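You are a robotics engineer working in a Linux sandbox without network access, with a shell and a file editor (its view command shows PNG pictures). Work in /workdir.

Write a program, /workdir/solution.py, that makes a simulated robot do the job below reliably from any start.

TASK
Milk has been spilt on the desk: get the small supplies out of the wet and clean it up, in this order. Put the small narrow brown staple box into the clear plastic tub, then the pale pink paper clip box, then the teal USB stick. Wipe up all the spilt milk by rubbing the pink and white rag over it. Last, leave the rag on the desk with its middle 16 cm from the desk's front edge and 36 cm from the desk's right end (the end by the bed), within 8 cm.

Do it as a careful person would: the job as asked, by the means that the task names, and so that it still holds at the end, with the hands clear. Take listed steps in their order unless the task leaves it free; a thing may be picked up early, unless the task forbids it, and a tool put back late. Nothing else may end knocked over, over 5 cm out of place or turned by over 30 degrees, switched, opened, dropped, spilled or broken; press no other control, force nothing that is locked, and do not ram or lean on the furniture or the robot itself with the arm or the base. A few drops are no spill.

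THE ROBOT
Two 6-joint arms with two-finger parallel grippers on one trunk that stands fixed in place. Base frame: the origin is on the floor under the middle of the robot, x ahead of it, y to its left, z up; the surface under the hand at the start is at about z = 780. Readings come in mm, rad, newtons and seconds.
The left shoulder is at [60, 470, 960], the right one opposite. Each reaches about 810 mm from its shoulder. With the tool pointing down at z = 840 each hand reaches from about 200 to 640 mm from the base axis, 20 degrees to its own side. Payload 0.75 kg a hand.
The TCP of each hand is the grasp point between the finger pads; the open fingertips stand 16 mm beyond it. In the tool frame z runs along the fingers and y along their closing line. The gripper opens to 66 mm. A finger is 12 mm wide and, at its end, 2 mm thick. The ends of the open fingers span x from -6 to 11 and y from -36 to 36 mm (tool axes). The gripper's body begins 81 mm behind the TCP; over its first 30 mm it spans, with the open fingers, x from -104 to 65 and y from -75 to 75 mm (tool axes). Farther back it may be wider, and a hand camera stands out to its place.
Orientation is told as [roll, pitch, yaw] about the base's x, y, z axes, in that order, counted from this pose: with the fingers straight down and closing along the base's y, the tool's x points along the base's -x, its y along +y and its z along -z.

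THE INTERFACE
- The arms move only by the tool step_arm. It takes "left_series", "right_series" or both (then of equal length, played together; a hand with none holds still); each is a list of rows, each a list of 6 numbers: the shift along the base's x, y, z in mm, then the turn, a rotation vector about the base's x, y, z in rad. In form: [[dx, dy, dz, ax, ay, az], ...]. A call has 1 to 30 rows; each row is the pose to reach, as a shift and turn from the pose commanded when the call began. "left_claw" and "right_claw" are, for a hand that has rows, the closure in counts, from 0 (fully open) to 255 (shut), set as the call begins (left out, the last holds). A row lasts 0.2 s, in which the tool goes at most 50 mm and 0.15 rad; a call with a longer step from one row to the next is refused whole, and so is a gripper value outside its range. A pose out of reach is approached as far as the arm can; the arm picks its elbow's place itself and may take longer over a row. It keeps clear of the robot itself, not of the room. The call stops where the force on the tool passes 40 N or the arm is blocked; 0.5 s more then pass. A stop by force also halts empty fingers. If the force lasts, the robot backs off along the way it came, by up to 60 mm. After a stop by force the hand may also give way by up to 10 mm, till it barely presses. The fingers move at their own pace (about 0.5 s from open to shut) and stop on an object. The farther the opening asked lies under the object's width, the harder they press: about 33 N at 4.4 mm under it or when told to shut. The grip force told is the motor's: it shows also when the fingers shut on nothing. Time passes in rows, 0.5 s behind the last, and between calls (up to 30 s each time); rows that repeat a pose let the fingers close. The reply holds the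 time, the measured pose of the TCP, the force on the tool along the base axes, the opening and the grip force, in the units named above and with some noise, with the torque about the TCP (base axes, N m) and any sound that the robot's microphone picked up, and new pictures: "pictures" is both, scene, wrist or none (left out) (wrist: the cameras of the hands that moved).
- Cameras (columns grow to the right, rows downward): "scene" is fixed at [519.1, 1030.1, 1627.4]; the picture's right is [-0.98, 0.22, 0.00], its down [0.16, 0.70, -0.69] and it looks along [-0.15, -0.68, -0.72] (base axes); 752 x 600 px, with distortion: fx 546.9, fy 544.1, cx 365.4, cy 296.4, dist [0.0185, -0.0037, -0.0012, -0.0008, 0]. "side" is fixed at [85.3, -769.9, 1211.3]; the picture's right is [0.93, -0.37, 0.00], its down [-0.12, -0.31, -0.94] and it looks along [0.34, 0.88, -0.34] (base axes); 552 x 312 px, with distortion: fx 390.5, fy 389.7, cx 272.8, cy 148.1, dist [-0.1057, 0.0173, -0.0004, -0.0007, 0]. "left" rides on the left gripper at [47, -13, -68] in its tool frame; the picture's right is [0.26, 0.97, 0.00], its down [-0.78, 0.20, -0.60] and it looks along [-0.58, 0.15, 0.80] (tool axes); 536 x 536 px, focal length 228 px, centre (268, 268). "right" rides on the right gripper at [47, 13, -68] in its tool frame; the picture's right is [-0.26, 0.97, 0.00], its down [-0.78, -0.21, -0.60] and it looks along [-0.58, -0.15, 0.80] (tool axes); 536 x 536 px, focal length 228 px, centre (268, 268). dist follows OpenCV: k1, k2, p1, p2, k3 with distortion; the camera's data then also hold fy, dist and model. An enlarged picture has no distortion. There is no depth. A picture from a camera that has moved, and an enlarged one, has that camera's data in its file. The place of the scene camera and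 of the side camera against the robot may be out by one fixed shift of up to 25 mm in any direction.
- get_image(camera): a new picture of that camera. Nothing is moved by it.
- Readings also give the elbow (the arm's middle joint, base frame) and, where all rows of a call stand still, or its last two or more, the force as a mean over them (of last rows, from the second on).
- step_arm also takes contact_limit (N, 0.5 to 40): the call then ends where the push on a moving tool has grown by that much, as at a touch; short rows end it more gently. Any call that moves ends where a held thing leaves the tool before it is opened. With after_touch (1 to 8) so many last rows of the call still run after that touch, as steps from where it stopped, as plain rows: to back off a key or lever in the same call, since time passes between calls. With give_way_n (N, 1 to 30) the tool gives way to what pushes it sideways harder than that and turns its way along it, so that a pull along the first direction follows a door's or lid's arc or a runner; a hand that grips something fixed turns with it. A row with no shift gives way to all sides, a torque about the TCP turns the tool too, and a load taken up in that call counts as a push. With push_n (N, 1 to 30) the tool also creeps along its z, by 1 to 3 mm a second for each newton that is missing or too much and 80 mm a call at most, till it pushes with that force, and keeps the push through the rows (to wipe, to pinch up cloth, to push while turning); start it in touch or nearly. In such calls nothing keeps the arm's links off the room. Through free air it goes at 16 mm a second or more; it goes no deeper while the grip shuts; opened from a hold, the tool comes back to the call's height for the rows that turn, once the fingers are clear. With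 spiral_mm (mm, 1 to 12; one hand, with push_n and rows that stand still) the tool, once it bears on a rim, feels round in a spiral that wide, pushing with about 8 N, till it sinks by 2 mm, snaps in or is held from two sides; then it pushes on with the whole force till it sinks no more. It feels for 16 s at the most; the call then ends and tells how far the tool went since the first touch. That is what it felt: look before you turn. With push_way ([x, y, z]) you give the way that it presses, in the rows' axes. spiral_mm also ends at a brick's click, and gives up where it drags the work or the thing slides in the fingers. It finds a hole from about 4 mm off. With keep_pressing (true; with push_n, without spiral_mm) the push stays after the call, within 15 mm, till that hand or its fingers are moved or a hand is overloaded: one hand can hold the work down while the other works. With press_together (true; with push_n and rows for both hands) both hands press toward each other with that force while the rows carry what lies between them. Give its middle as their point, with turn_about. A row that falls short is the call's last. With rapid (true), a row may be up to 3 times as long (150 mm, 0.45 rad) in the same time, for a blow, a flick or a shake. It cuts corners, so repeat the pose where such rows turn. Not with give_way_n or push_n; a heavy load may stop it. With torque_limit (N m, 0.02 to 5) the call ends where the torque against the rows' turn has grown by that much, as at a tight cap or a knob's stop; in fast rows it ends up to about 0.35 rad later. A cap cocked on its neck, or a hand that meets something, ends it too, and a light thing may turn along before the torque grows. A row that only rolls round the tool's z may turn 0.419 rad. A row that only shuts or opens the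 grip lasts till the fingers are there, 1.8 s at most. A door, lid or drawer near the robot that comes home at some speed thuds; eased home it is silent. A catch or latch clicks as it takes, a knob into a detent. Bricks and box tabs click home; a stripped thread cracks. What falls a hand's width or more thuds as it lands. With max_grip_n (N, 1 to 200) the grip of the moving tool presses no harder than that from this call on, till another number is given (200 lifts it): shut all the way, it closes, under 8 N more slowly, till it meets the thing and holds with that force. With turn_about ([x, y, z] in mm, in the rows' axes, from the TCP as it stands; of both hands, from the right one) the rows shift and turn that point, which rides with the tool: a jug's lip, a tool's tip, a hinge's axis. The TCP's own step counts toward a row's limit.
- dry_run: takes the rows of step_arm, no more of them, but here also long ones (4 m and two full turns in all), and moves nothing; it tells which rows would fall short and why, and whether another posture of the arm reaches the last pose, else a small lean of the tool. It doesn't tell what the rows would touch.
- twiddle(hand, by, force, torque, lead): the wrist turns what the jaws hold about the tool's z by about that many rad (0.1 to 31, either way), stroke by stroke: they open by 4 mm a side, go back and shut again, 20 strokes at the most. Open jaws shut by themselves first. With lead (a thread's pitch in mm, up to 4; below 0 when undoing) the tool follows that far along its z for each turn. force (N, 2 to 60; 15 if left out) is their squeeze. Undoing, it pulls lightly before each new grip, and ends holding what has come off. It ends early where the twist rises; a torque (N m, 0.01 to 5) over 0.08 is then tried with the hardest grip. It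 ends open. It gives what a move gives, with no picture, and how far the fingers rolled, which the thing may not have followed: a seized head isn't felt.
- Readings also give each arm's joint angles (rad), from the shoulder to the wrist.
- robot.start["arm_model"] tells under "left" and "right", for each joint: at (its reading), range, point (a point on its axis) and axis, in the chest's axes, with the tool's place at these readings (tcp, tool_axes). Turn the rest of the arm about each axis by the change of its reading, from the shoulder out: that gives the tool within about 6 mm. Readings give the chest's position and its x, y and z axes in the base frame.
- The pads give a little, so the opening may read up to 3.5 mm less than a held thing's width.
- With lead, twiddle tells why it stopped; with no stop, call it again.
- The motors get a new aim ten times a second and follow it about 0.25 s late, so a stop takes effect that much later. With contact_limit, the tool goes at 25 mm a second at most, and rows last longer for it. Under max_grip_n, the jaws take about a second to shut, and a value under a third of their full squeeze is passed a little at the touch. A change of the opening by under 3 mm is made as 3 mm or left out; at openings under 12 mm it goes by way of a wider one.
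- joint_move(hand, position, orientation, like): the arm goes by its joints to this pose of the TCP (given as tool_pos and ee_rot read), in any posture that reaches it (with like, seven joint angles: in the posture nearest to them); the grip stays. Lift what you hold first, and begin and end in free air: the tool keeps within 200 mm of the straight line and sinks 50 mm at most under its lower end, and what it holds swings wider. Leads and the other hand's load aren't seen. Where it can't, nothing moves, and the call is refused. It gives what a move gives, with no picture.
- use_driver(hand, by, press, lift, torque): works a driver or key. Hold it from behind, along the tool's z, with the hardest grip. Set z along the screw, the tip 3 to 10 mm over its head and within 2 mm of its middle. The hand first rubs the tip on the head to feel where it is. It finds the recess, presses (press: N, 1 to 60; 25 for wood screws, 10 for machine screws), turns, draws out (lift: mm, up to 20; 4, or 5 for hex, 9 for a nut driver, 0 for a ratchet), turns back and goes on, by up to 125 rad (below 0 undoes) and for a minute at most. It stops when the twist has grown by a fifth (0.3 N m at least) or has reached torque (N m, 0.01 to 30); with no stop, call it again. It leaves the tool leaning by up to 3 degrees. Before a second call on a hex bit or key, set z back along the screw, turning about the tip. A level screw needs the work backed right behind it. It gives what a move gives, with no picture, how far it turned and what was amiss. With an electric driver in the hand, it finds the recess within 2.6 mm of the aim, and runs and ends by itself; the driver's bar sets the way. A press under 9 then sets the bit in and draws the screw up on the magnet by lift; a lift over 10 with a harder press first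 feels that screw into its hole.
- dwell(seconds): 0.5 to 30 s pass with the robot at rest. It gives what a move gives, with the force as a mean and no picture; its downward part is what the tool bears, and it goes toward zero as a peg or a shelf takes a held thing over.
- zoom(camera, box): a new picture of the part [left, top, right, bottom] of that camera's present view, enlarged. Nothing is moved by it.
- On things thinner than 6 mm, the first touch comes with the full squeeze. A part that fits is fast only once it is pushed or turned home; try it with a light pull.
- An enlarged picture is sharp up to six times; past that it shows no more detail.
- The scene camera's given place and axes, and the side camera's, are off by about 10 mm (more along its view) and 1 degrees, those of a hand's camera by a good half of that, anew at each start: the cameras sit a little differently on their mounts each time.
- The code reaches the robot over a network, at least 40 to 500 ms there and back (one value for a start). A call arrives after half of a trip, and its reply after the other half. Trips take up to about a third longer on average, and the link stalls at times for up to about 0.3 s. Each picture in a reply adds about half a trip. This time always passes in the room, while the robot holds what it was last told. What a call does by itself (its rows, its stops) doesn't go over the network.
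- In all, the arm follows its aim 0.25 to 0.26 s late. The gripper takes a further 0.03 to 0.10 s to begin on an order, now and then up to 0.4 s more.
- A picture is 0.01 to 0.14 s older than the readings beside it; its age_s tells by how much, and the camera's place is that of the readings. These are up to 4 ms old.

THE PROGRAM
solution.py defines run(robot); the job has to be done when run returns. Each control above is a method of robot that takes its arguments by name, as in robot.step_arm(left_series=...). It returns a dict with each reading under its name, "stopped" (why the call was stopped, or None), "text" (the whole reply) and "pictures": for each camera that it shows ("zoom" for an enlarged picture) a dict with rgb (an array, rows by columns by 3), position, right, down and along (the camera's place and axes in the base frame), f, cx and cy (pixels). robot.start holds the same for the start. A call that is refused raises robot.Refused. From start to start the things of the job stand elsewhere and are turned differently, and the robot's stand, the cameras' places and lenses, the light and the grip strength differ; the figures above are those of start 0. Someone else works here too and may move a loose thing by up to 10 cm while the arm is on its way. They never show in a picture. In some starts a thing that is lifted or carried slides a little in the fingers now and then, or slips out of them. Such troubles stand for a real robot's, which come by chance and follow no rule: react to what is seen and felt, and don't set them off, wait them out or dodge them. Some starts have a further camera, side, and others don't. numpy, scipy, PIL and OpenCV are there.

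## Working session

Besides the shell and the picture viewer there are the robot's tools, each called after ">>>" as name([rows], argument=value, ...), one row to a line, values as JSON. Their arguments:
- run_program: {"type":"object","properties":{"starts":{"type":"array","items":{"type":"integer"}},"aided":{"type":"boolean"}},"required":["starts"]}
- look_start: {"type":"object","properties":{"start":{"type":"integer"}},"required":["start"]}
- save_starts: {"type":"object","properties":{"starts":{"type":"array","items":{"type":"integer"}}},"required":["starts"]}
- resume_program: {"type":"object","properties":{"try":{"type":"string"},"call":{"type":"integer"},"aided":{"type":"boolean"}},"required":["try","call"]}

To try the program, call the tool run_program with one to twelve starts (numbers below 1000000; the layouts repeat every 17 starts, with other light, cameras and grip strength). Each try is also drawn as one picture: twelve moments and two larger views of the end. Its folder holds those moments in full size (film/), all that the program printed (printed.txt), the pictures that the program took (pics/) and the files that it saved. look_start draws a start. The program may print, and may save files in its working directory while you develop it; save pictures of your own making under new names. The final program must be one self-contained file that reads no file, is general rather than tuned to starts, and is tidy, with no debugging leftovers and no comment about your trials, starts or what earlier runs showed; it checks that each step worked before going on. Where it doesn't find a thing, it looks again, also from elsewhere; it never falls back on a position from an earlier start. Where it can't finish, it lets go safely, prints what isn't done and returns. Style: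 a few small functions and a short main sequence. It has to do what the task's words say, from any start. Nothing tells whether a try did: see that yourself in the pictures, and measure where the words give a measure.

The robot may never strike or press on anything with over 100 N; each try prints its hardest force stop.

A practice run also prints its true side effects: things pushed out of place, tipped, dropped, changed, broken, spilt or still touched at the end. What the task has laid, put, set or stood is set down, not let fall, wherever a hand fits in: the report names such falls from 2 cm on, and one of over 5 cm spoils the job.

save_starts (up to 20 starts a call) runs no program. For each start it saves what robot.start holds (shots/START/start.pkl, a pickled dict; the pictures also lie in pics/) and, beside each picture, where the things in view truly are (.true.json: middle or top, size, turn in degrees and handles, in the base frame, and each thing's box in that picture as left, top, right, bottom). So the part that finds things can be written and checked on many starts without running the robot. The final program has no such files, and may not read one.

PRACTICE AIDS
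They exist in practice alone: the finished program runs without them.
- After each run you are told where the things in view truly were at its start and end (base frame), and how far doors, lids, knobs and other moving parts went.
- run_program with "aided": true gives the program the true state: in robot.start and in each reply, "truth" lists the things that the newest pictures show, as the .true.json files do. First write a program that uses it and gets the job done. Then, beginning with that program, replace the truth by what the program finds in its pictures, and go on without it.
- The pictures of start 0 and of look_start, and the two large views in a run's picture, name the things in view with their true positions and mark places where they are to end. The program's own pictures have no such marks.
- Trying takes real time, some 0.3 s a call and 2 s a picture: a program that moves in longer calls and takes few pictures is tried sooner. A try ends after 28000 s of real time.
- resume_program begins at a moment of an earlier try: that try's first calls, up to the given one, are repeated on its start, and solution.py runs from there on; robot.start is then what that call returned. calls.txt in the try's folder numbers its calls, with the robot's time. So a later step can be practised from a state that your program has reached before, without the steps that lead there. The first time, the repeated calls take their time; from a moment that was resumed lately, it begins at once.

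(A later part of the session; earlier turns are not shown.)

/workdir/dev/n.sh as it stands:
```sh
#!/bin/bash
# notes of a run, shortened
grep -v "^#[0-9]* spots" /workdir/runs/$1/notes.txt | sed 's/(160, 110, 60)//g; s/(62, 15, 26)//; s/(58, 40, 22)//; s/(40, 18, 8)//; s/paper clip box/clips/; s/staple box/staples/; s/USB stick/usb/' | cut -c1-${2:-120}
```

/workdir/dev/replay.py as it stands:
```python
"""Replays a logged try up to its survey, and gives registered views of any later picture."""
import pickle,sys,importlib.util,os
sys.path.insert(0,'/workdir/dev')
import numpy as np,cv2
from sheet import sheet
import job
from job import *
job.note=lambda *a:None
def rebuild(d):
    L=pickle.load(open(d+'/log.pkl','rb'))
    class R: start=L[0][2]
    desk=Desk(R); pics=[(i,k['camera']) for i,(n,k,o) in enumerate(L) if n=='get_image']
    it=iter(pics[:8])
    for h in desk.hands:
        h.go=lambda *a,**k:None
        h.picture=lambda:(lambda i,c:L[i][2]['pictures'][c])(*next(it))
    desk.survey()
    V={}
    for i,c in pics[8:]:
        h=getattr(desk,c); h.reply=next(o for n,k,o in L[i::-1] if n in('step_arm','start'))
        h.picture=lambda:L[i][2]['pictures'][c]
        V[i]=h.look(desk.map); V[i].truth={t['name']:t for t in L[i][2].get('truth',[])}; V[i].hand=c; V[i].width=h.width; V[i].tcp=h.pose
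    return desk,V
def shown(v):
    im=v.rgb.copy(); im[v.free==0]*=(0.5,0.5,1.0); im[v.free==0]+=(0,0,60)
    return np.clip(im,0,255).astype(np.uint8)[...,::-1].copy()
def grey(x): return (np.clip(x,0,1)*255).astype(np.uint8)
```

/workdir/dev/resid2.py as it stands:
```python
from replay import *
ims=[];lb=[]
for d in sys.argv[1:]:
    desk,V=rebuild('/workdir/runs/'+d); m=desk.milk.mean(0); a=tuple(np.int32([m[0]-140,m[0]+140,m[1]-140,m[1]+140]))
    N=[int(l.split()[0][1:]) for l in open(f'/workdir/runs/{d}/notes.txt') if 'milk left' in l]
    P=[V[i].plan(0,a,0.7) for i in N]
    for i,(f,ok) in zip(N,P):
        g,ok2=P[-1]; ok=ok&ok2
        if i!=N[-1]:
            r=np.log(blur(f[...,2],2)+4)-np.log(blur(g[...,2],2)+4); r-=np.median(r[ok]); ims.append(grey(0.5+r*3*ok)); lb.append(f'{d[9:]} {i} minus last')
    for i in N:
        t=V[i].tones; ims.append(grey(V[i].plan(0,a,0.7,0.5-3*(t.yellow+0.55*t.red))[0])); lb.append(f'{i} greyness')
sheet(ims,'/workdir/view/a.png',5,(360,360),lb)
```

>>> run_program(starts=[14,1,3,5], aided=true)

```text
start 14: the program ran to its end; ended at 350 s after 206 calls; force stops 0; side effects: none; picture: runs/015_start14/film.png
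truly, at the start (base frame, mm): staple box middle [516.0, -22.0, 793.0], turned -23.0 degrees; clear tub middle [355.0, 305.0, 810.0], turned -95.0 degrees; paper clip box middle [480.0, 134.0, 791.0], turned 15.0 degrees; usb stick middle [325.0, 49.0, 784.0], turned -90.0 degrees; pink rag middle [619.0, -217.0, 788.0], its own corners [[537.0, -151.0, 781.0], [585.0, -273.0, 781.0], [696.0, -292.0, 785.0], [697.0, -140.0, 781.0]], 46% lying open; front desk strip top [405.0, 335.0, 780.0], turned -90.0 degrees; near power lead middle [636.0, 353.0, 786.0]; crumpled plastic bag middle [646.0, 338.0, 784.0], its own corners [[559.0, 441.0, 787.0], [569.0, 252.0, 780.0], [730.0, 234.0, 781.0], [728.0, 433.0, 780.0]], 80% lying open; video lead middle [707.0, 154.0, 784.0]; near lead plug middle [659.0, 333.0, 800.0], turned 35.0 degrees
truly, at the end (base frame, mm): staple box middle [393.0, 302.0, 797.0], turned -95.0 degrees; clear tub middle [350.0, 307.0, 810.0], turned -95.0 degrees; paper clip box middle [353.0, 305.0, 795.0], turned -5.0 degrees; usb stick middle [307.0, 302.0, 788.0], turned -33.0 degrees; pink rag middle [432.0, 28.0, 793.0], its own corners [[437.0, 36.0, 781.0], [409.0, -13.0, 781.0], [495.0, 33.0, 781.0], [427.0, 67.0, 781.0]], 22% lying open; front desk strip top [405.0, 335.0, 780.0], turned -90.0 degrees; lower blue folder cover middle [724.0, 37.0, 796.0], turned to -0.0 degrees (shut 0.0, open 178.0); lower blue folder middle [723.0, 37.0, 794.0], turned -86.0 degrees; video lead middle [707.0, 154.0, 784.0]; bottom paper sheet middle [738.0, 113.0, 805.0], its own corners [[626.0, 203.0, 794.0], [639.0, 8.0, 795.0], [850.0, 22.0, 816.0], [836.0, 218.0, 815.0]], 100% lying open; top paper sheet middle [739.0, 114.0, 806.0], its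 own corners [[624.0, 201.0, 794.0], [644.0, 6.0, 796.0], [854.0, 28.0, 817.0], [833.0, 223.0, 815.0]], 100% lying open; middle paper sheet middle [740.0, 115.0, 806.0], its own corners [[622.0, 198.0, 794.0], [648.0, 4.0, 797.0], [858.0, 33.0, 817.0], [831.0, 227.0, 815.0]], 100% lying open; upper blue folder cover middle [739.0, 44.0, 801.0], turned to -0.0 degrees (shut 0.0, open 178.0); upper blue folder middle [738.0, 44.0, 799.0], turned -86.0 degrees; yellow folder cover middle [771.0, 47.0, 807.0], turned to -0.0 degrees (shut 0.0, open 178.0); yellow folder middle [770.0, 47.0, 805.0], turned -84.0 degrees
truly, parts that move: lower blue folder cover turns from 0 (shut) to 178 (open) degrees: -0 at the start, -0 to -0 on the way, -0 at the end; upper blue folder cover turns from 0 (shut) to 178 (open) degrees: -0 at the start, -0 to -0 on the way, -0 at the end; right key slides from 0 (shut) to 3 (open) mm: -0 at the start, -0 to -0 on the way, -0 at the end; number pad zero key slides from 0 (shut) to 3 (open) mm: -0 at the start, -0 to -0 on the way, -0 at the end; number pad dot key slides from 0 (shut) to 3 (open) mm: -0 at the start, -0 to -0 on the way, -0 at the end; down key slides from 0 (shut) to 3 (open) mm: -0 at the start, -0 to -0 on the way, -0 at the end; number pad enter key slides from 0 (shut) to 3 (open) mm: -0 at the start, -0 to -0 on the way, -0 at the end; number pad three key slides from 0 (shut) to 3 (open) mm: -0 at the start, -0 to -0 on the way, -0 at the end

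start 1: the program ran to its end; ended at 339 s after 211 calls; force stops 0; side effects: none; picture: runs/015_start1/film.png
truly, at the start (base frame, mm): staple box middle [452.0, -63.0, 793.0], turned 159.0 degrees; clear tub middle [351.0, 370.0, 810.0], turned -6.0 degrees; paper clip box middle [380.0, 120.0, 791.0], turned -41.0 degrees; usb stick middle [275.0, -1.0, 784.0], turned -90.0 degrees; pink rag middle [569.0, -267.0, 788.0], its own corners [[487.0, -201.0, 781.0], [535.0, -323.0, 781.0], [646.0, -342.0, 785.0], [647.0, -190.0, 781.0]], 46% lying open; front desk strip top [355.0, 285.0, 780.0], turned -90.0 degrees; near power lead middle [586.0, 304.0, 786.0]; crumpled plastic bag middle [596.0, 288.0, 784.0], its own corners [[509.0, 391.0, 787.0], [519.0, 202.0, 780.0], [680.0, 184.0, 781.0], [678.0, 384.0, 780.0]], 80% lying open; near lead plug middle [609.0, 283.0, 800.0], turned 35.0 degrees; video lead middle [657.0, 104.0, 784.0]; near lead connector middle [654.0, 318.0, 789.0], turned -174.0 degrees; near video lead plug middle [687.0, 231.0, 788.0], turned 172.0 degrees; small bubble wrap scrap middle [665.0, 345.0, 798.0], its own corners [[611.0, 360.0, 790.0], [646.0, 292.0, 809.0], [718.0, 331.0, 787.0], [681.0, 398.0, 783.0]], 95% lying open; top paper sheet middle [689.0, 65.0, 806.0], its own corners [[574.0, 151.0, 794.0], [594.0, -44.0, 796.0], [804.0, -22.0, 817.0], [783.0, 173.0, 815.0]], 100% lying open; bottom paper sheet middle [688.0, 63.0, 805.0], its own corners [[576.0, 154.0, 794.0], [589.0, -42.0, 795.0], [800.0, -28.0, 816.0], [786.0, 168.0, 815.0]], 100% lying open; middle paper sheet middle [690.0, 65.0, 806.0], its own corners [[572.0, 148.0, 794.0], [598.0, -46.0, 797.0], [808.0, -17.0, 817.0],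 [781.0, 177.0, 815.0]], 100% lying open
truly, at the end (base frame, mm): staple box middle [342.0, 322.0, 797.0], turned -10.0 degrees; clear tub middle [349.0, 373.0, 810.0], turned -4.0 degrees; paper clip box middle [357.0, 363.0, 795.0], turned 87.0 degrees; usb stick middle [369.0, 412.0, 788.0], turned -65.0 degrees; pink rag middle [392.0, -27.0, 794.0], its own corners [[379.0, -25.0, 781.0], [376.0, -53.0, 786.0], [422.0, -27.0, 781.0], [410.0, 23.0, 782.0]], 22% lying open; front desk strip top [355.0, 285.0, 780.0], turned -90.0 degrees; lower blue folder cover middle [674.0, -12.0, 796.0], turned to -0.0 degrees (shut 0.0, open 178.0); lower blue folder middle [673.0, -13.0, 794.0], turned -86.0 degrees; near power lead middle [586.0, 304.0, 786.0]; upper blue folder cover middle [689.0, -5.0, 801.0], turned to -0.0 degrees (shut 0.0, open 178.0); upper blue folder middle [688.0, -6.0, 799.0], turned -86.0 degrees; bottom paper sheet middle [688.0, 63.0, 805.0], its own corners [[576.0, 154.0, 794.0], [589.0, -42.0, 795.0], [800.0, -28.0, 816.0], [786.0, 168.0, 815.0]], 100% lying open; top paper sheet middle [689.0, 65.0, 806.0], its own corners [[574.0, 151.0, 794.0], [594.0, -44.0, 796.0], [804.0, -22.0, 817.0], [783.0, 173.0, 815.0]], 100% lying open; crumpled plastic bag middle [596.0, 288.0, 784.0], its own corners [[509.0, 391.0, 787.0], [519.0, 202.0, 780.0], [680.0, 184.0, 781.0], [678.0, 384.0, 780.0]], 80% lying open; middle paper sheet middle [690.0, 65.0, 806.0], its own corners [[572.0, 148.0, 794.0], [598.0, -46.0, 797.0], [808.0, -17.0, 817.0], [781.0, 177.0, 815.0]], 100% lying open; video lead middle [657.0, 104.0, 784.0]
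truly, parts that move: lower blue folder cover turns from 0 (shut) to 178 (open) degrees: -0 at the start, -0 to -0 on the way, -0 at the end; upper blue folder cover turns from 0 (shut) to 178 (open) degrees: -0 at the start, -0 to -0 on the way, -0 at the end; right ctrl key slides from 0 (shut) to 3 (open) mm: -0 at the start, -0 to -0 on the way, -0 at the end; left key slides from 0 (shut) to 3 (open) mm: -0 at the start, -0 to -0 on the way, -0 at the end; yellow folder cover turns from 0 (shut) to 178 (open) degrees: -0 at the start, -0 to -0 on the way, -0 at the end; down key slides from 0 (shut) to 3 (open) mm: -0 at the start, -0 to -0 on the way, -0 at the end; number pad dot key slides from 0 (shut) to 3 (open) mm: -0 at the start, -0 to -0 on the way, -0 at the end; number pad zero key slides from 0 (shut) to 3 (open) mm: -0 at the start, -0 to -0 on the way, -0 at the end

start 3: the program ran to its end; ended at 267 s after 179 calls; force stops 0; side effects: none; picture: runs/015_start3/film.png
truly, at the start (base frame, mm): staple box middle [357.0, 2.0, 793.0], turned -171.0 degrees; clear tub middle [309.0, 257.0, 810.0], turned 89.0 degrees; paper clip box middle [323.0, 90.0, 791.0], turned 109.0 degrees; usb stick middle [275.0, -1.0, 784.0], turned -90.0 degrees; pink rag middle [569.0, -267.0, 788.0], its own corners [[487.0, -201.0, 781.0], [535.0, -323.0, 781.0], [646.0, -342.0, 785.0], [647.0, -190.0, 781.0]], 46% lying open; front desk strip top [355.0, 285.0, 780.0], turned -90.0 degrees; near power lead middle [586.0, 303.0, 786.0]; crumpled plastic bag middle [596.0, 288.0, 784.0], its own corners [[509.0, 391.0, 787.0], [519.0, 202.0, 780.0], [680.0, 184.0, 781.0], [678.0, 383.0, 780.0]], 80% lying open; near lead plug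 middle [609.0, 283.0, 800.0], turned 35.0 degrees; video lead middle [657.0, 104.0, 784.0]; bottom paper sheet middle [688.0, 63.0, 805.0], its own corners [[576.0, 153.0, 794.0], [589.0, -42.0, 795.0], [800.0, -28.0, 816.0], [786.0, 168.0, 815.0]], 100% lying open; top paper sheet middle [689.0, 64.0, 806.0], its own corners [[574.0, 151.0, 794.0], [594.0, -44.0, 796.0], [804.0, -22.0, 817.0], [783.0, 173.0, 815.0]], 100% lying open; middle paper sheet middle [690.0, 65.0, 806.0], its own corners [[572.0, 148.0, 794.0], [598.0, -46.0, 797.0], [808.0, -17.0, 817.0], [781.0, 177.0, 815.0]], 100% lying open; near video lead plug middle [687.0, 231.0, 788.0], turned 172.0 degrees; near lead connector middle [654.0, 318.0, 789.0], turned -174.0 degrees; lower blue folder cover middle [674.0, -13.0, 796.0], turned to -0.0 degrees (shut 0.0, open 178.0)
truly, at the end (base frame, mm): staple box middle [267.0, 257.0, 797.0], turned 90.0 degrees; clear tub middle [310.0, 257.0, 810.0], turned 89.0 degrees; paper clip box middle [305.0, 259.0, 795.0], turned -1.0 degrees; usb stick middle [349.0, 248.0, 788.0], turned 176.0 degrees; pink rag middle [381.0, -27.0, 792.0], its own corners [[366.0, -26.0, 781.0], [368.0, -78.0, 781.0], [414.0, -36.0, 781.0], [386.0, 22.0, 781.0]], 26% lying open; front desk strip top [355.0, 285.0, 780.0], turned -90.0 degrees; near power lead middle [586.0, 303.0, 786.0]; lower blue folder cover middle [674.0, -13.0, 796.0], turned to -0.0 degrees (shut 0.0, open 178.0); lower blue folder middle [673.0, -13.0, 794.0], turned -86.0 degrees; upper blue folder cover middle [689.0, -6.0, 801.0], turned to -0.0 degrees (shut 0.0, open 178.0); upper blue folder middle [688.0, -6.0, 799.0], turned -86.0 degrees; crumpled plastic bag middle [596.0, 288.0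, 784.0], its own corners [[509.0, 391.0, 787.0], [519.0, 202.0, 780.0], [680.0, 184.0, 781.0], [678.0, 383.0, 780.0]], 80% lying open; bottom paper sheet middle [688.0, 63.0, 805.0], its own corners [[576.0, 153.0, 794.0], [589.0, -42.0, 795.0], [800.0, -28.0, 816.0], [786.0, 168.0, 815.0]], 100% lying open; top paper sheet middle [689.0, 64.0, 806.0], its own corners [[574.0, 151.0, 794.0], [594.0, -44.0, 796.0], [804.0, -22.0, 817.0], [783.0, 173.0, 815.0]], 100% lying open; middle paper sheet middle [690.0, 65.0, 806.0], its own corners [[572.0, 148.0, 794.0], [598.0, -46.0, 797.0], [808.0, -17.0, 817.0], [781.0, 177.0, 815.0]], 100% lying open; near lead plug middle [609.0, 283.0, 800.0], turned 35.0 degrees
truly, parts that move: lower blue folder cover turns from 0 (shut) to 178 (open) degrees: -0 at the start, -0 to -0 on the way, -0 at the end; upper blue folder cover turns from 0 (shut) to 178 (open) degrees: -0 at the start, -0 to -0 on the way, -0 at the end; yellow folder cover turns from 0 (shut) to 178 (open) degrees: -0 at the start, -0 to -0 on the way, -0 at the end; left key slides from 0 (shut) to 3 (open) mm: -0 at the start, -0 to -0 on the way, -0 at the end; number pad dot key slides from 0 (shut) to 3 (open) mm: -0 at the start, -0 to -0 on the way, -0 at the end; number pad zero key slides from 0 (shut) to 3 (open) mm: -0 at the start, -0 to -0 on the way, -0 at the end; number pad enter key slides from 0 (shut) to 3 (open) mm: -0 at the start, -0 to -0 on the way, -0 at the end; right key slides from 0 (shut) to 3 (open) mm: -0 at the start, -0 to -0 on the way, -0 at the end

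start 5: the program ran to its end; ended at 360 s after 211 calls; force stops 0; side effects: paper clip box was let fall 2 cm into its place; picture: runs/015_start5/film.png
truly, at the start (base frame, mm): staple box middle [452.0, -22.0, 793.0], turned 46.0 degrees; clear tub middle [382.0, 189.0, 810.0], turned -101.0 degrees; paper clip box middle [334.0, -35.0, 791.0], turned 159.0 degrees; usb stick middle [275.0, -1.0, 784.0], turned -90.0 degrees; pink rag middle [569.0, -267.0, 788.0], its own corners [[487.0, -201.0, 781.0], [535.0, -323.0, 781.0], [646.0, -342.0, 785.0], [647.0, -190.0, 781.0]], 46% lying open; near power lead middle [586.0, 303.0, 786.0]; crumpled plastic bag middle [596.0, 288.0, 784.0], its own corners [[509.0, 391.0, 787.0], [519.0, 202.0, 780.0], [680.0, 184.0, 781.0], [678.0, 383.0, 780.0]], 80% lying open; near lead plug middle [609.0, 283.0, 800.0], turned 35.0 degrees; video lead middle [657.0, 104.0, 784.0]; lower blue folder cover middle [674.0, -13.0, 796.0], turned to -0.0 degrees (shut 0.0, open 178.0); lower blue folder middle [673.0, -13.0, 794.0], turned -86.0 degrees; bottom paper sheet middle [688.0, 63.0, 805.0], its own corners [[576.0, 153.0, 794.0], [589.0, -42.0, 795.0], [800.0, -28.0, 816.0], [786.0, 168.0, 815.0]], 100% lying open; top paper sheet middle [689.0, 64.0, 806.0], its own corners [[574.0, 151.0, 794.0], [594.0, -44.0, 796.0], [804.0, -22.0, 817.0], [783.0, 173.0, 815.0]], 100% lying open; middle paper sheet middle [690.0, 65.0, 806.0], its own corners [[572.0, 148.0, 794.0], [598.0, -46.0, 797.0], [808.0, -17.0, 817.0], [781.0, 177.0, 815.0]], 100% lying open; left key middle [735.0, -198.0, 796.0], slid to -0.0 (shut 0.0, open 3.0); down key middle [735.0, -217.0, 796.0], slid to -0.0 (shut 0.0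, open 3.0)
truly, at the end (base frame, mm): staple box middle [433.0, 187.0, 797.0], turned 81.0 degrees; clear tub middle [388.0, 188.0, 810.0], turned -100.0 degrees; paper clip box middle [402.0, 186.0, 795.0], turned 174.0 degrees; usb stick middle [356.0, 185.0, 788.0], turned 4.0 degrees; pink rag middle [380.0, -25.0, 792.0], its own corners [[373.0, -39.0, 782.0], [333.0, -72.0, 781.0], [396.0, 4.0, 781.0], [396.0, 28.0, 781.0]], 22% lying open; front desk strip top [355.0, 285.0, 780.0], turned -90.0 degrees; lower blue folder cover middle [674.0, -13.0, 796.0], turned to -0.0 degrees (shut 0.0, open 178.0); lower blue folder middle [673.0, -13.0, 794.0], turned -86.0 degrees; near power lead middle [586.0, 303.0, 786.0]; upper blue folder cover middle [689.0, -6.0, 801.0], turned to -0.0 degrees (shut 0.0, open 178.0); upper blue folder middle [688.0, -6.0, 799.0], turned -86.0 degrees; crumpled plastic bag middle [596.0, 288.0, 784.0], its own corners [[509.0, 391.0, 787.0], [519.0, 202.0, 780.0], [680.0, 184.0, 781.0], [678.0, 383.0, 780.0]], 80% lying open; bottom paper sheet middle [688.0, 63.0, 805.0], its own corners [[576.0, 153.0, 794.0], [589.0, -42.0, 795.0], [800.0, -28.0, 816.0], [786.0, 168.0, 815.0]], 100% lying open; top paper sheet middle [689.0, 64.0, 806.0], its own corners [[574.0, 151.0, 794.0], [594.0, -44.0, 796.0], [804.0, -22.0, 817.0], [783.0, 173.0, 815.0]], 100% lying open; middle paper sheet middle [690.0, 65.0, 806.0], its own corners [[572.0, 148.0, 794.0], [598.0, -46.0, 797.0], [808.0, -17.0, 817.0], [781.0, 177.0, 815.0]], 100% lying open; near lead plug middle [609.0, 283.0, 800.0], turned 35.0 degrees
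truly, parts that move: lower blue folder cover turns from 0 (shut) to 178 (open) degrees: -0 at the start, -0 to -0 on the way, -0 at the end; left key slides from 0 (shut) to 3 (open) mm: -0 at the start, -0 to -0 on the way, -0 at the end; down key slides from 0 (shut) to 3 (open) mm: -0 at the start, -0 to -0 on the way, -0 at the end; right ctrl key slides from 0 (shut) to 3 (open) mm: -0 at the start, -0 to -0 on the way, -0 at the end; right key slides from 0 (shut) to 3 (open) mm: -0 at the start, -0 to -0 on the way, -0 at the end; upper blue folder cover turns from 0 (shut) to 178 (open) degrees: -0 at the start, -0 to -0 on the way, -0 at the end; number pad zero key slides from 0 (shut) to 3 (open) mm: -0 at the start, -0 to -0 on the way, -0 at the end; yellow folder cover turns from 0 (shut) to 178 (open) degrees: -0 at the start, -0 to -0 on the way, -0 at the end
```

```bash
cd /workdir; for s in 14 1 3; do echo == $s; dev/n.sh 015_start$s | grep -v "sees [scut]\|down\|set \| tub \|under"; done; echo == 5; dev/n.sh 015_start5 | sed -n '8,70p' | grep -v "sees [su]"; cd dev; python3 resid2.py 015_start14 015_start1 015_start3 015_start5
```

```text
== 14
#126 sees milk S([447.3 -100.3] 0.00 [115.0 125.0] 1)
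#128 sees rag S([615.0 -212.5] 0.00 [148.0 157.0] 1)
#136 pinch [616.9 -210.7 797.6] A(615.0 -212.5 816.0 24.9 10.0)
#155 milk left False
#175 milk left False 4314 0.20
#194 milk left False 0 0.02
#206 sees rag S([434.8 25.9] 0.00 [126.0 116.0] 1)
#206 rag off [11.8 -7.1]
== 1
#134 sees milk S([399.6 -148.7] 0.00 [115.0 124.0] 1)
#136 sees rag S([566.8 -263.1] 0.00 [146.0 156.0] 1)
#145 pinch [568.1 -262.1 797.2] A(566.8 -263.1 816.0 22.2 0.00)
#164 milk left False
#183 milk left False 5085 0.19
#201 milk left False 0 0.02
#211 sees rag S([392.0 -24.8] 0.00 [107.0 106.0] 1)
#211 rag off [6.0 -7.8]
== 3
#103 sees milk S([399.3 -150.3] 0.00 [98.0 117.0] 1)
#105 sees rag S([566.5 -263.4] 0.00 [146.0 155.0] 1)
#113 pinch [567.3 -261.9 796.4] A(566.5 -263.4 816.0 22.2 0.00)
#132 milk left False
#151 milk left False 5744 0.14
#169 milk left False 0 0.02
#179 sees rag S([382.1 -29.2] 0.00 [115.0 132.0] 1)
#179 rag off [-2.9 -14.2]
== 5
#54 down [394.8 46.8 808.0] A(394.1 48.3 805.0 -122.1 0.00)
#60 tub S([393.2 183.1] 169.3  0.57) S([382.7 186.1] 168.8  0.23)
#66 set 14.2 [433.1 176.2 808.1] A(434.4 175.3 806.0 -100.7 0.00)
#72 sees tub S([399.4 180.3] 171.3  0.58)
#72 in tub staples S([427.8 179.3] 80.0  0.87) [28.3 3.4]
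#75 sees clips S([333.6 -39.5] 68.6  0.90)
#77 sees clips S([333.5 -39.2] 68.5  0.75)
#79 MISS clips S([333.1 -40.0] 68.7  0.36) [334.0, -35.0, 791.0]
#79 sees clips S([333.1 -40.0] 68.7  0.36)
#81 down [334.0 -37.8 803.8] A(333.1 -40.0 805.0 -111.3 5.0)
#87 tub S([399.4 180.3] 171.3  0.58) S([412.4 176.9] 168.2  0.20)
#93 set 40.0 [401.5 180.8 826.0] A(402.3 179.8 806.0 -98.7 5.0)
#99 sees tub S([398.8 180.3] 170.9  0.57)
#99 in tub clips S([399.9 180.6] 85.2  0.81) [1.1 0.51]
#113 down [272.2 2.2 798.0] A(274.0 1.5 800.0 -90.1 0.00)
#120 tub S([398.8 180.3] 170.9  0.57) S([389.2 182.7] 170.0  0.29)
#125 set 17.4 [358.8 187.7 801.4] A(359.3 186.6 806.0 -99.1 0.00)
#131 sees tub S([391.4 182.7] 170.9  0.50)
#131 in tub usb S([356.4 188.2] 86.2  0.80) [35.4 0.11]
#134 sees milk S([399.8 -156.4] 0.00 [116.0 124.0] 1)
#136 sees rag S([568.8 -271.3] 0.00 [148.0 156.0] 1)
#139 under 0.91
#142 under 0.91
#145 pinch [571.7 -269.5 797.6] A(568.8 -271.3 816.0 21.3 0.00)
#164 milk left False
#183 milk left False 2985 0.14
#201 milk left False 0 0.04
#211 sees rag S([382.3 -30.5] 0.00 [105.0 114.0] 1)
#211 rag off [-1.7 -6.5]Traceback (most recent call last):
  File "/workdir/dev/resid2.py", line 4, in <module>
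    desk,V=rebuild('/workdir/runs/'+d); m=desk.milk.mean(0); a=tuple(np.int32([m[0]-140,m[0]+140,m[1]-140,m[1]+140]))
                                          ^^^^^^^^^
AttributeError: 'Desk' object has no attribute 'milk'
```

```bash
cd /workdir; ls; ls dev; wc -l dev/{geo,det,det2,arm,job,wrap,build}.py solution.py; cat dev/build.py; cat dev/geo.py
```

```text
dev
pics
runs
shots
solution.py
start0
view
arm.py
base1.py
build.py
cache.py
calls.py
data.py
det.py
det2.py
det2_v2.py
det_old.py
det_v2.py
ev.py
ev2.py
geo.py
job.py
job_v2.py
n.sh
replay.py
resid.py
resid2.py
resid3.py
sheet.py
shots.py
t1.py
t10.py
t11.py
t12.py
t13.py
t14.py
t15.py
t16.py
t17.py
t18.py
t19.py
t2.py
t20.py
t21.py
t22.py
t23.py
t24.py
t25.py
t26.py
t27.py
t3.py
t4.py
t5.py
t6.py
t7.py
t8.py
t9.py
wrap.py
  221 dev/geo.py
  155 dev/det.py
   44 dev/det2.py
  154 dev/arm.py
  357 dev/job.py
   38 dev/wrap.py
    9 dev/build.py
  969 solution.py
 1947 total
import re,sys
parts=['geo','det','det2','arm','job']
src=''
for p in parts:
    s=open(f'/workdir/dev/{p}.py').read()
    s=re.sub(r'^from (geo|det|det2|arm) import \*\n','',s,flags=re.M).replace('mask_fingers = mask_hand\n','')
    src+=s.rstrip()+'\n\n'
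src+='MODE=%r\nHELP=%r\n'%(sys.argv[1],len(sys.argv)>2)+open('/workdir/dev/wrap.py').read()
open('/workdir/solution.py','w').write(src)
import itertools
from collections import namedtuple
from contextlib import suppress

import cv2
import numpy as np
from scipy.ndimage import map_coordinates
from scipy.optimize import least_squares, minimize
from scipy.spatial.transform import Rotation

DESK = 780.0                            # height of the desk top; all lengths are in mm
AREA = (170, 730, -520, 640)            # x and y limits of the part of the desk that is mapped
STRIP = (230, 530, -380, 500)           # the part of it that is mostly bare cloth
DOWN = np.diag([-1.0, 1.0, -1.0])       # tool axes with the fingers straight down
OPEN = 66.0


# ---------------------------------------------------------------- poses and pictures

def pose_of(axes, place):
    pose = np.eye(4)
    pose[:3, :3], pose[:3, 3] = axes, place
    return pose


def moved(pose, step):
    """The pose after a shift and a turn about its own origin, both in base axes."""
    return pose_of(Rotation.from_rotvec(step[3:]).as_matrix() @ pose[:3, :3], pose[:3, 3] + step[:3])


def step_between(start, end):
    turn = Rotation.from_matrix(end[:3, :3] @ start[:3, :3].T).as_rotvec()
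    return np.r_[end[:3, 3] - start[:3, 3], turn]


def blur(image, sigma):
    return cv2.GaussianBlur(image, (0, 0), sigma)


def sample(image, pixels):
    return map_coordinates(image, [pixels[..., 1], pixels[..., 0]], order=1, mode="nearest")


def grown(mask, size):
    """The mask widened by size pixels, or narrowed if size is negative."""
    disc = cv2.getStructuringElement(cv2.MORPH_ELLIPSE, (2 * abs(size) + 1,) * 2)
    return (cv2.dilate if size > 0 else cv2.erode)(mask.astype(np.uint8), disc) > 0


def camera_pose(picture):
    axes = np.column_stack([picture["right"], picture["down"], picture["along"]])
    return pose_of(Rotation.from_matrix(axes).as_matrix(), picture["position"])


class View:
    """A picture, its camera's pose, and the mask of the pixels that no finger hides."""

    def __init__(self, picture, pose=None):
        self.lens = np.array([[picture["f"], 0, picture["cx"] - 0.5],
                              [0, picture.get("fy", picture["f"]), picture["cy"] - 0.5], [0, 0, 1]])
        rgb = picture["rgb"]
        if "dist" in picture:
            rgb = cv2.undistort(rgb, self.lens, np.array(picture["dist"], float))
        self.rgb = rgb.astype(np.float32)
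        self.free = np.zeros(rgb.shape[:2], np.uint8)
        self.free[2:-2, 2:-2] = 1
        self.pose = camera_pose(picture) if pose is None else pose
        self.doubt = np.r_[[8.0] * 3, [0.05] * 3]       # how far off the pose may be, mm and rad

    def project(self, points):
        seen = (points - self.pose[:3, 3]) @ self.pose[:3, :3] @ self.lens.T
        return seen[..., :2] / np.maximum(seen[..., 2:], 1e-3)

    def shows(self, points):
        return sample(self.free, self.project(points)) > 0

    def rays(self, places):
        """Directions, in the camera's own axes, of places (x, y) on the desk."""
        seen = (np.c_[places, np.full(len(places), DESK)] - self.pose[:3, 3]) @ self.pose[:3, :3]
        return seen / np.linalg.norm(seen, axis=1, keepdims=True)

    def plan(self, height=0.0, area=AREA, cell=1.0, image=None):
        """The picture laid out on the level plane at this height (rows along x), and where it is valid."""
        grid = np.array([[0, cell, area[0]], [cell, 0, area[2]], [0, 0, DESK + height]])
        grid[:, 2] -= self.pose[:3, 3]
        warp = self.lens @ self.pose[:3, :3].T @ grid
        size = (int((area[3] - area[2]) / cell), int((area[1] - area[0]) / cell))
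        image = self.rgb if image is None else image
        flat = cv2.warpPerspective(image, warp, size, flags=cv2.WARP_INVERSE_MAP | cv2.INTER_LINEAR)
        valid = cv2.warpPerspective(self.free, warp, size, flags=cv2.WARP_INVERSE_MAP | cv2.INTER_NEAREST)
        rows, cols = np.ogrid[:size[1], :size[0]]
        depth = warp[2, 0] * cols + warp[2, 1] * rows + warp[2, 2]
        lift = self.pose[2, 3] - DESK - height
        return flat, (valid > 0) & (depth > 0) & (depth < 2.5 * lift)


# ---------------------------------------------------------------- registering pictures on the desk's pattern

def matches(one, other, reach, patch, cell):
    """Places where the same bit of desk pattern lies in two plans, up to reach apart."""
    (a, a_valid), (b, b_valid) = one, other
    half, span = int(patch / cell / 2), int(reach / cell)
    inner = cv2.erode((a_valid & b_valid).astype(np.uint8), np.ones((2 * half + 1,) * 2), borderValue=0)
    corners = cv2.goodFeaturesToTrack(a, 120, 0.01, half * 0.7, mask=inner, blockSize=half)
    b = cv2.copyMakeBorder(b, span, span, span, span, cv2.BORDER_CONSTANT)
    pairs = []
    for col, row in [] if corners is None else corners[:, 0].astype(int):
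        window = b[row - half:row + half + 2 * span + 1, col - half:col + half + 2 * span + 1]
        fit = cv2.matchTemplate(window, a[row - half:row + half + 1, col - half:col + half + 1], cv2.TM_CCOEFF_NORMED)
        _, best, _, (j, i) = cv2.minMaxLoc(fit)
        if best > 0.75 and 0 < i < 2 * span and 0 < j < 2 * span:
            lines = np.array([fit[i - 1:i + 2, j], fit[i, j - 1:j + 2]])
            peak = (lines[:, 2] - lines[:, 0]) / (2 * (2 * best - lines[:, 0] - lines[:, 2]) + 1e-6)
            pairs.append([(row, col), np.array([row + i - span, col + j - span]) + peak])
    if len(pairs) < 8:
        return None
    pairs = np.array(pairs) * cell + (AREA[0], AREA[2])
    _, agree = cv2.findHomography(pairs[:, 0], pairs[:, 1], cv2.RANSAC, 1.5 * cell)
    return pairs[agree[:, 0] > 0] if agree is not None and agree.sum() >= 8 else None


def adjust(views, priors, links):
    """Moves the views' poses so that linked rays meet on the desk."""
    def misfit(steps):
        steps = steps.reshape(-1, 6)
        poses = {view: moved(prior, step * view.doubt) for view, prior, step in zip(views, priors, steps)}
        errors = [steps.ravel()]
        for a, b, a_rays, b_rays, distance in links:
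            at, bt = poses.get(a, a.pose), poses.get(b, b.pose)
            rays = b_rays @ bt[:3, :3].T
            seen = (bt[:3, 3] + rays * (DESK - bt[2, 3]) / rays[:, 2:] - at[:3, 3]) @ at[:3, :3]
            errors.append(((seen / np.linalg.norm(seen, axis=1, keepdims=True) - a_rays) * distance).ravel())
        return np.concatenate(errors)

    guess = np.ravel([step_between(prior, view.pose) / view.doubt for view, prior in zip(views, priors)])
    steps = least_squares(misfit, guess, loss="soft_l1", max_nfev=25).x.reshape(-1, 6)
    for view, prior, step in zip(views, priors, steps):
        view.pose = moved(prior, step * view.doubt)


def grey_plan(view, cell):
    flat, valid = view.plan(cell=cell, image=blur(view.rgb[..., 1], 0.8))
    return flat, valid


def register(views, fixed=(), reach=70):
    """Corrects the views' poses against each other and the fixed views. Returns the number of matches."""
    priors = [view.pose for view in views]
    for reach, patch, cell in ((reach, 44, 2), (8, 32, 1)):
        plans = {view: grey_plan(view, cell) for view in (*views, *fixed)}
        links = []
        for a, b in (*itertools.combinations(views, 2), *itertools.product(views, fixed)):
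            pairs = matches(plans[a], plans[b], reach, patch, cell)
            if pairs is not None:
                links.append((a, b, a.rays(pairs[:, 0]), b.rays(pairs[:, 1]), a.pose[2, 3] - DESK))
        if links:
            adjust(views, priors, links)
    return sum(len(link[2]) for link in links)


def desk_map(views):
    """The median of the views' plans, as the picture of a camera high above the desk."""
    plans = [view.plan() for view in views]
    stack = np.sort([np.where(valid, flat[..., 1] / np.median(flat[..., 1][valid]), np.inf) for flat, valid in plans], axis=0)
    count = np.isfinite(stack).sum(axis=0)
    middle = sum(np.take_along_axis(stack, np.maximum(k, 0)[None], 0)[0] for k in ((count - 1) // 2, count // 2))
    grey = np.where(count > 0, 40 * middle, 0)
    view = View({"rgb": np.dstack([grey] * 3), "f": 1000.0, "cx": 0.5, "cy": 0.5},
                pose_of([[0, 1, 0], [1, 0, 0], [0, 0, -1]], (AREA[0], AREA[2], DESK + 1000)))
    view.free &= count > 0
    return view


# ---------------------------------------------------------------- the fingers in the hand's picture

def finger_edges(side, width, length=1.0):
    """Outer edge, tip and inner edge of a finger as its camera sees it, in the tool frame."""
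    near, far = np.array([7.3, side * width / 2, 16]), np.array([-1.8, side * width / 2, 16])
    return np.array([near + np.array([5.8, side * 9.4, -25]) * length, near, far, far + np.array([-8.4, 0, -40]) * length])


def fit_mount(pictures, mount):
    """The camera's true pose in the tool frame, from where the open fingers lie in its pictures."""
    view = View(pictures[0])
    backdrop = np.max([blur(picture["rgb"].astype(np.float32) @ np.float32([2, 0, -1]), 0.8) for picture in pictures], axis=0)
    backdrop = blur(np.log(np.clip(backdrop, 25, 160)), 1.0)
    along = np.linspace(0.05, 0.95, 16)[:, None, None]

    def contrast(shift, gap):
        view.pose = moved(mount, np.r_[shift, 0, 0, 0])
        total = 0.0
        for side in (-1, 1):
            corners = view.project(finger_edges(side, OPEN))
            edges = np.diff(corners, axis=0)
            out = -side * gap * edges[:, ::-1] * (1, -1) / np.linalg.norm(edges, axis=1, keepdims=True)
            points = corners[:-1] + along * edges
            total += np.mean(sample(backdrop, points + out) - sample(backdrop, points - out))
        return -total

    shift = min(itertools.product(range(-16, 17, 4), repeat=3), key=lambda shift: contrast(shift, 9))
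    for gap in (8, 4, 2):
        simplex = shift + np.vstack([np.zeros(3), np.eye(3) * gap / 2])
        shift = minimize(contrast, shift, (gap,), "Nelder-Mead", options={"initial_simplex": simplex, "xatol": 0.05}).x
    return moved(mount, np.r_[shift, 0, 0, 0])


def mask_hand(view, mount, width):
    """Takes the fingers, and what they hold when not open, out of a hand's view."""
    eye = View({"rgb": view.rgb, "f": view.lens[0, 0], "cx": view.lens[0, 2] + 0.5, "cy": view.lens[1, 2] + 0.5}, mount)
    hidden = np.zeros_like(view.free)
    for side in (-1, 1):
        outer, near, far, inner = eye.project(finger_edges(side, width))
        outline = [near + 10 * (outer - near), near, far, far + 10 * (inner - far)]
        cv2.fillPoly(hidden, [np.int32(outline + [(outline[0][0], outline[3][1])])], 1)
    if width < OPEN - 5:
        held = eye.project(np.array(list(itertools.product((-36, 36), (-width / 2 - 2, width / 2 + 2), (-4, 28)))))
        cv2.fillPoly(hidden, [cv2.convexHull(np.int32(held))], 1)
    view.free &= ~grown(hidden, 6)


mask_fingers = mask_hand
```

```bash
cd /workdir; cat dev/det.py; cat dev/det2.py
```

```text
from geo import *

# ---------------------------------------------------------------- finding things by colour and outline

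Tones = namedtuple("Tones", "red yellow light ink glare")   # red and yellow are zero for the cloth's beige
Thing = namedtuple("Thing", "name colour sizes")            # sizes: length, width, height as it may lie
Spot = namedtuple("Spot", "place yaw size score")           # yaw: the direction of its length


def ramp(value, zero, one):
    return np.clip((value - zero) / (one - zero), 0, 1)


def ratios(rgb):
    logs = np.log(rgb + 4)
    return logs[..., 0] - logs[..., 1], logs[..., 1] - logs[..., 2]


def beige_of(views):
    """The colour ratios of the desk cloth's beige in one camera's views."""
    pixels = np.concatenate([flat[valid] for flat, valid in (view.plan(area=STRIP, image=blur(view.rgb, 1)) for view in views)])
    red, yellow = ratios(pixels[pixels[:, 1] > np.median(pixels[:, 1])])
    counts = np.histogram2d(red, yellow, 40, [(0.0, 0.4), (0.06, 0.46)])[0]
    return np.unravel_index(blur(counts, 1.5).argmax(), counts.shape) * np.array(0.01) + (0.005, 0.065)


def tones_of(view, beige):
    rgb = blur(view.rgb, 0.8)
    red, yellow = ratios(rgb)
    ink = cv2.morphologyEx(np.log(rgb[..., 0] + rgb[..., 1] + 8), cv2.MORPH_BLACKHAT, cv2.getStructuringElement(cv2.MORPH_ELLIPSE, (7, 7)))
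    tones = Tones(red - np.float32(beige[0]), yellow - np.float32(beige[1]), rgb[..., 0], ink, ramp(rgb[..., ::2].min(axis=2), 235, 250))
    lit = tones.light[(cloth(tones) > 0.5) & (tones.yellow < 0.5) & (view.free > 0)]
    return tones._replace(light=tones.light / np.float32(np.percentile(lit, 90) if lit.size else 255))


def cloth(t):
    return ramp(t.red, -0.09, -0.04) * ramp(t.yellow + 0.25 * np.minimum(t.red, 0.25), -0.10, -0.04)


def tan(t):
    return (ramp(t.yellow, -0.05, 0.08) * ramp(t.yellow, 0.45, 0.3)
            * ramp(abs(t.red - 0.4 * t.yellow + 0.02), 0.11, 0.06) * ramp(t.light, 0.05, 0.25))


def print_on_tan(t):
    return np.minimum(t.ink, 0.5) * ramp(t.red - 0.4 * t.yellow, 0.10, 0.05) * ramp(t.yellow, -0.10, -0.02)


def pale_pink(t):
    hue = ramp(t.yellow, -0.14, -0.21) * ramp(t.red, -0.10, -0.06) * ramp(t.red, 0.12, 0.05)
    return np.maximum(hue, t.glare) * ramp(t.light, 0.45, 0.9)


def teal(t):
    return ramp(t.red, -0.5, -0.8) * ramp(t.yellow, -0.3, -0.2)


def lilac(t):
    return ramp(t.yellow, -0.04, -0.16) * ramp(t.red, -0.10, -0.05) * ramp(t.red, 0.3, 0.2)


def pink(t):
    return ramp(t.red, 0.15, 0.3) * ramp(t.yellow, -0.25, -0.4) * ramp(t.light, 0.1, 0.3)


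def white(t):
    return ramp(t.yellow + t.red, -0.08, -0.16) * ramp(t.red, -0.32, -0.24) * ramp(t.light, 0.1, 0.3)


def pink_or_white(t):
    return np.maximum(pink(t), white(t))


def milky(t):
    return white(t) * ramp(t.red, -0.05, -0.09) * ramp(t.light, 0.3, 0.5) * ramp(blur(t.ink, 3), 0.03, 0.015)


STAPLES = Thing("staple box", tan, ((62, 15, 26), (62, 26, 15)))
CLIPS = Thing("paper clip box", pale_pink, ((58, 40, 22), (58, 22, 40)))
STICK = Thing("USB stick", teal, ((40, 18, 8),))
TUB = Thing("tub", lilac, ((160, 110, 60),))
RAG = Thing("rag", pink_or_white, ())
MILK = Thing("milk", milky, ())
PRINT = {15: (("Inkwold", 3.05, 31),),  # on the staple box, by the face's width: text, scale and baseline
         26: (("STAPLES", 2.95, -8), ("No. 10 1000", 1.95, 72))}


def evidence(views, colour, height, area, cell=1.0, unseen=0.5):
    """A plan of how much the views show the colour at this height."""
    flats, valids = zip(*(view.plan(height, area, cell, np.float32(colour(view.tones))) for view in views))
    count = np.sum(valids, axis=0)
    return np.float32(np.where(count > 0, np.sum(flats, axis=0, where=valids) / np.maximum(count, 1), unseen))


def patch_axes(size, yaw, shift, cell):
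    """The cells of a small plan, measured along and across a rectangle in its middle."""
    half = int((np.hypot(*size[:2]) / 2 + 12) / cell)
    x, y = np.mgrid[-half:half + 1, -half:half + 1] * cell - np.reshape(shift, (2, 1, 1))
    return x * np.cos(yaw) + y * np.sin(yaw), y * np.cos(yaw) - x * np.sin(yaw)


def outline_score(views, thing, size, area, cell):
    """Rates a rectangle by how it stands out from the band around it, in the thing's colour."""
    plan, margin = evidence(views, thing.colour, size[2], area, cell), 10 if thing is TUB else 5
    if thing is not TUB:                # a solid box shows its colour down to the desk
        plan = (plan + np.minimum(plan, evidence(views, thing.colour, 0, area, cell))) / 2

    def score(weigh, along, across):
        beyond = np.array([along, -along, across, -across]) - np.repeat(size[:2], 2)[:, None, None] / 2
        out = beyond.max(axis=0)
        inside = ramp(out, cell, -cell) * ramp(out + 3 * margin, -cell, cell)
        band = ramp(out, -cell, cell) * ramp(out - margin, cell, -cell)
        sides = [weigh(plan, side / side.sum()) for side in band * ramp(beyond, -cell, cell)]
        return weigh(plan, inside / inside.sum()) - (np.mean(sides, axis=0) + np.max(sides, axis=0)) / 2

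    return score


def print_score(views, thing, size, area, cell):
    """Rates a rectangle by how well it shows the staple box's print on the box's colour."""
    plan = evidence(views, thing.colour, size[2], area, cell)
    ink = blur(evidence(views, print_on_tan, size[2], area, cell, 0), 0.6)
    label = np.zeros((300, 600), np.float32)
    for text, scale, baseline in PRINT[size[1]]:
        width = cv2.getTextSize(text, cv2.FONT_HERSHEY_SIMPLEX, scale, 1)[0][0]
        cv2.putText(label, text, (300 - width // 2, 150 + baseline), cv2.FONT_HERSHEY_SIMPLEX, scale, 1, 9)
    label = blur(label, 9)

    def score(weigh, along, across):
        face = ramp(np.maximum(abs(along) - size[0] / 2 + 4, abs(across) - size[1] / 2 + 1.5), 0.5, -0.5)
        face /= face.sum()
        letters = sample(label, np.dstack([300 + 8 * along, 150 - 8 * across]))
        letters -= np.sum(face * letters)
        spread = np.sqrt((weigh(ink ** 2, face) - weigh(ink, face) ** 2 + 0.001) * np.sum(face * letters ** 2))
        return ramp(weigh(ink, face * letters) / spread, 0.5, 1) * ramp(weigh(plan, face), 0.2, 0.8)

    return score


def best_spot(views, thing, size, area):
    """The place and turn, within the area, at which the thing's top of this size fits best."""
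    rating, cell, turns = (print_score, 1.0, 360) if thing is STAPLES else (outline_score, 1.5, 180)
    score = rating(views, thing, size, area, cell)

    def everywhere(image, weights):
        return cv2.filter2D(image, -1, np.float32(weights), borderType=cv2.BORDER_REPLICATE)

    def here(image, weights):
        return np.sum(cv2.getRectSubPix(image, weights.shape, (col, row)) * weights)

    _, (col, row), yaw = max((*cv2.minMaxLoc(score(everywhere, *patch_axes(size, yaw, (0, 0), cell)))[1::2], yaw)
                             for yaw in np.radians(range(0, turns, 9)))
    fit = minimize(lambda q: -score(here, *patch_axes(size, yaw + q[2] / 30, q[:2], cell)), np.zeros(3), method="Nelder-Mead", bounds=[(-5, 5)] * 3,
                   options={"initial_simplex": np.vstack([np.zeros(3), np.eye(3)]), "xatol": 0.1})
    return Spot(np.array([row, col]) * cell + area[::2] + fit.x[:2], yaw + fit.x[2] / 30, size, -fit.fun)
from det import *

def blobs(mask):
    """The mask's connected parts, without specks and threads."""
    count, labels = cv2.connectedComponents(np.uint8(grown(grown(grown(mask, -3), 8), -5)))
    return [labels == k for k in range(1, count)]


def patch_spot(patch, area, score):
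    places = np.argwhere(patch) + area[::2] if patch.any() else np.array([area[::2]])
    return Spot(places.mean(axis=0), 0.0, np.ptp(places, axis=0), min(score, 1))


def rag_spot(views, area):
    """The pink and white patch that holds the most pink."""
    pinks = grown(evidence(views, pink, 10, area) > 0.5, -1)
    patches = blobs((evidence(views, RAG.colour, 10, area) > 0.5) & grown(pinks, 60))
    patch = max(patches, key=lambda blob: pinks[blob].sum(), default=pinks)
    return patch_spot(patch, area, min(pinks[patch].sum() / 200, patch.sum() / 6000))


def milk_spot(views, area):
    """The largest smooth white patch that the desk cloth surrounds."""
    clothed = evidence(views, cloth, 0, area)
    patches = [blob for blob in blobs(evidence(views, MILK.colour, 0, area) > 0.5)
               if clothed[grown(blob, 20) & ~grown(blob, 12)].mean() > 0.72]
    patch = max(patches, key=np.sum, default=np.zeros(clothed.shape, bool))
    return patch_spot(patch, area, patch.sum() / 2000)


def locate(thing, views, area):
    if not thing.sizes:
        return rag_spot(views, area) if thing is RAG else milk_spot(views, area)
    return max((best_spot(views, thing, size, area) for size in thing.sizes), key=lambda spot: spot.score)


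def desk_corner(views):
    """x of the desk's front edge and y of its right end: where the cloth's colours begin."""
    def rise(profile):
        return np.convolve(profile, np.r_[[1] * 25, [-1] * 25], "valid").argmax() + 25

    top = evidence(views, cloth, 0, AREA)
    front = rise(top[:200, 250:650].mean(axis=1))
    return np.array([AREA[0] + front, AREA[2] + rise(top[front + 20:front + 220, :300].mean(axis=0))])
```

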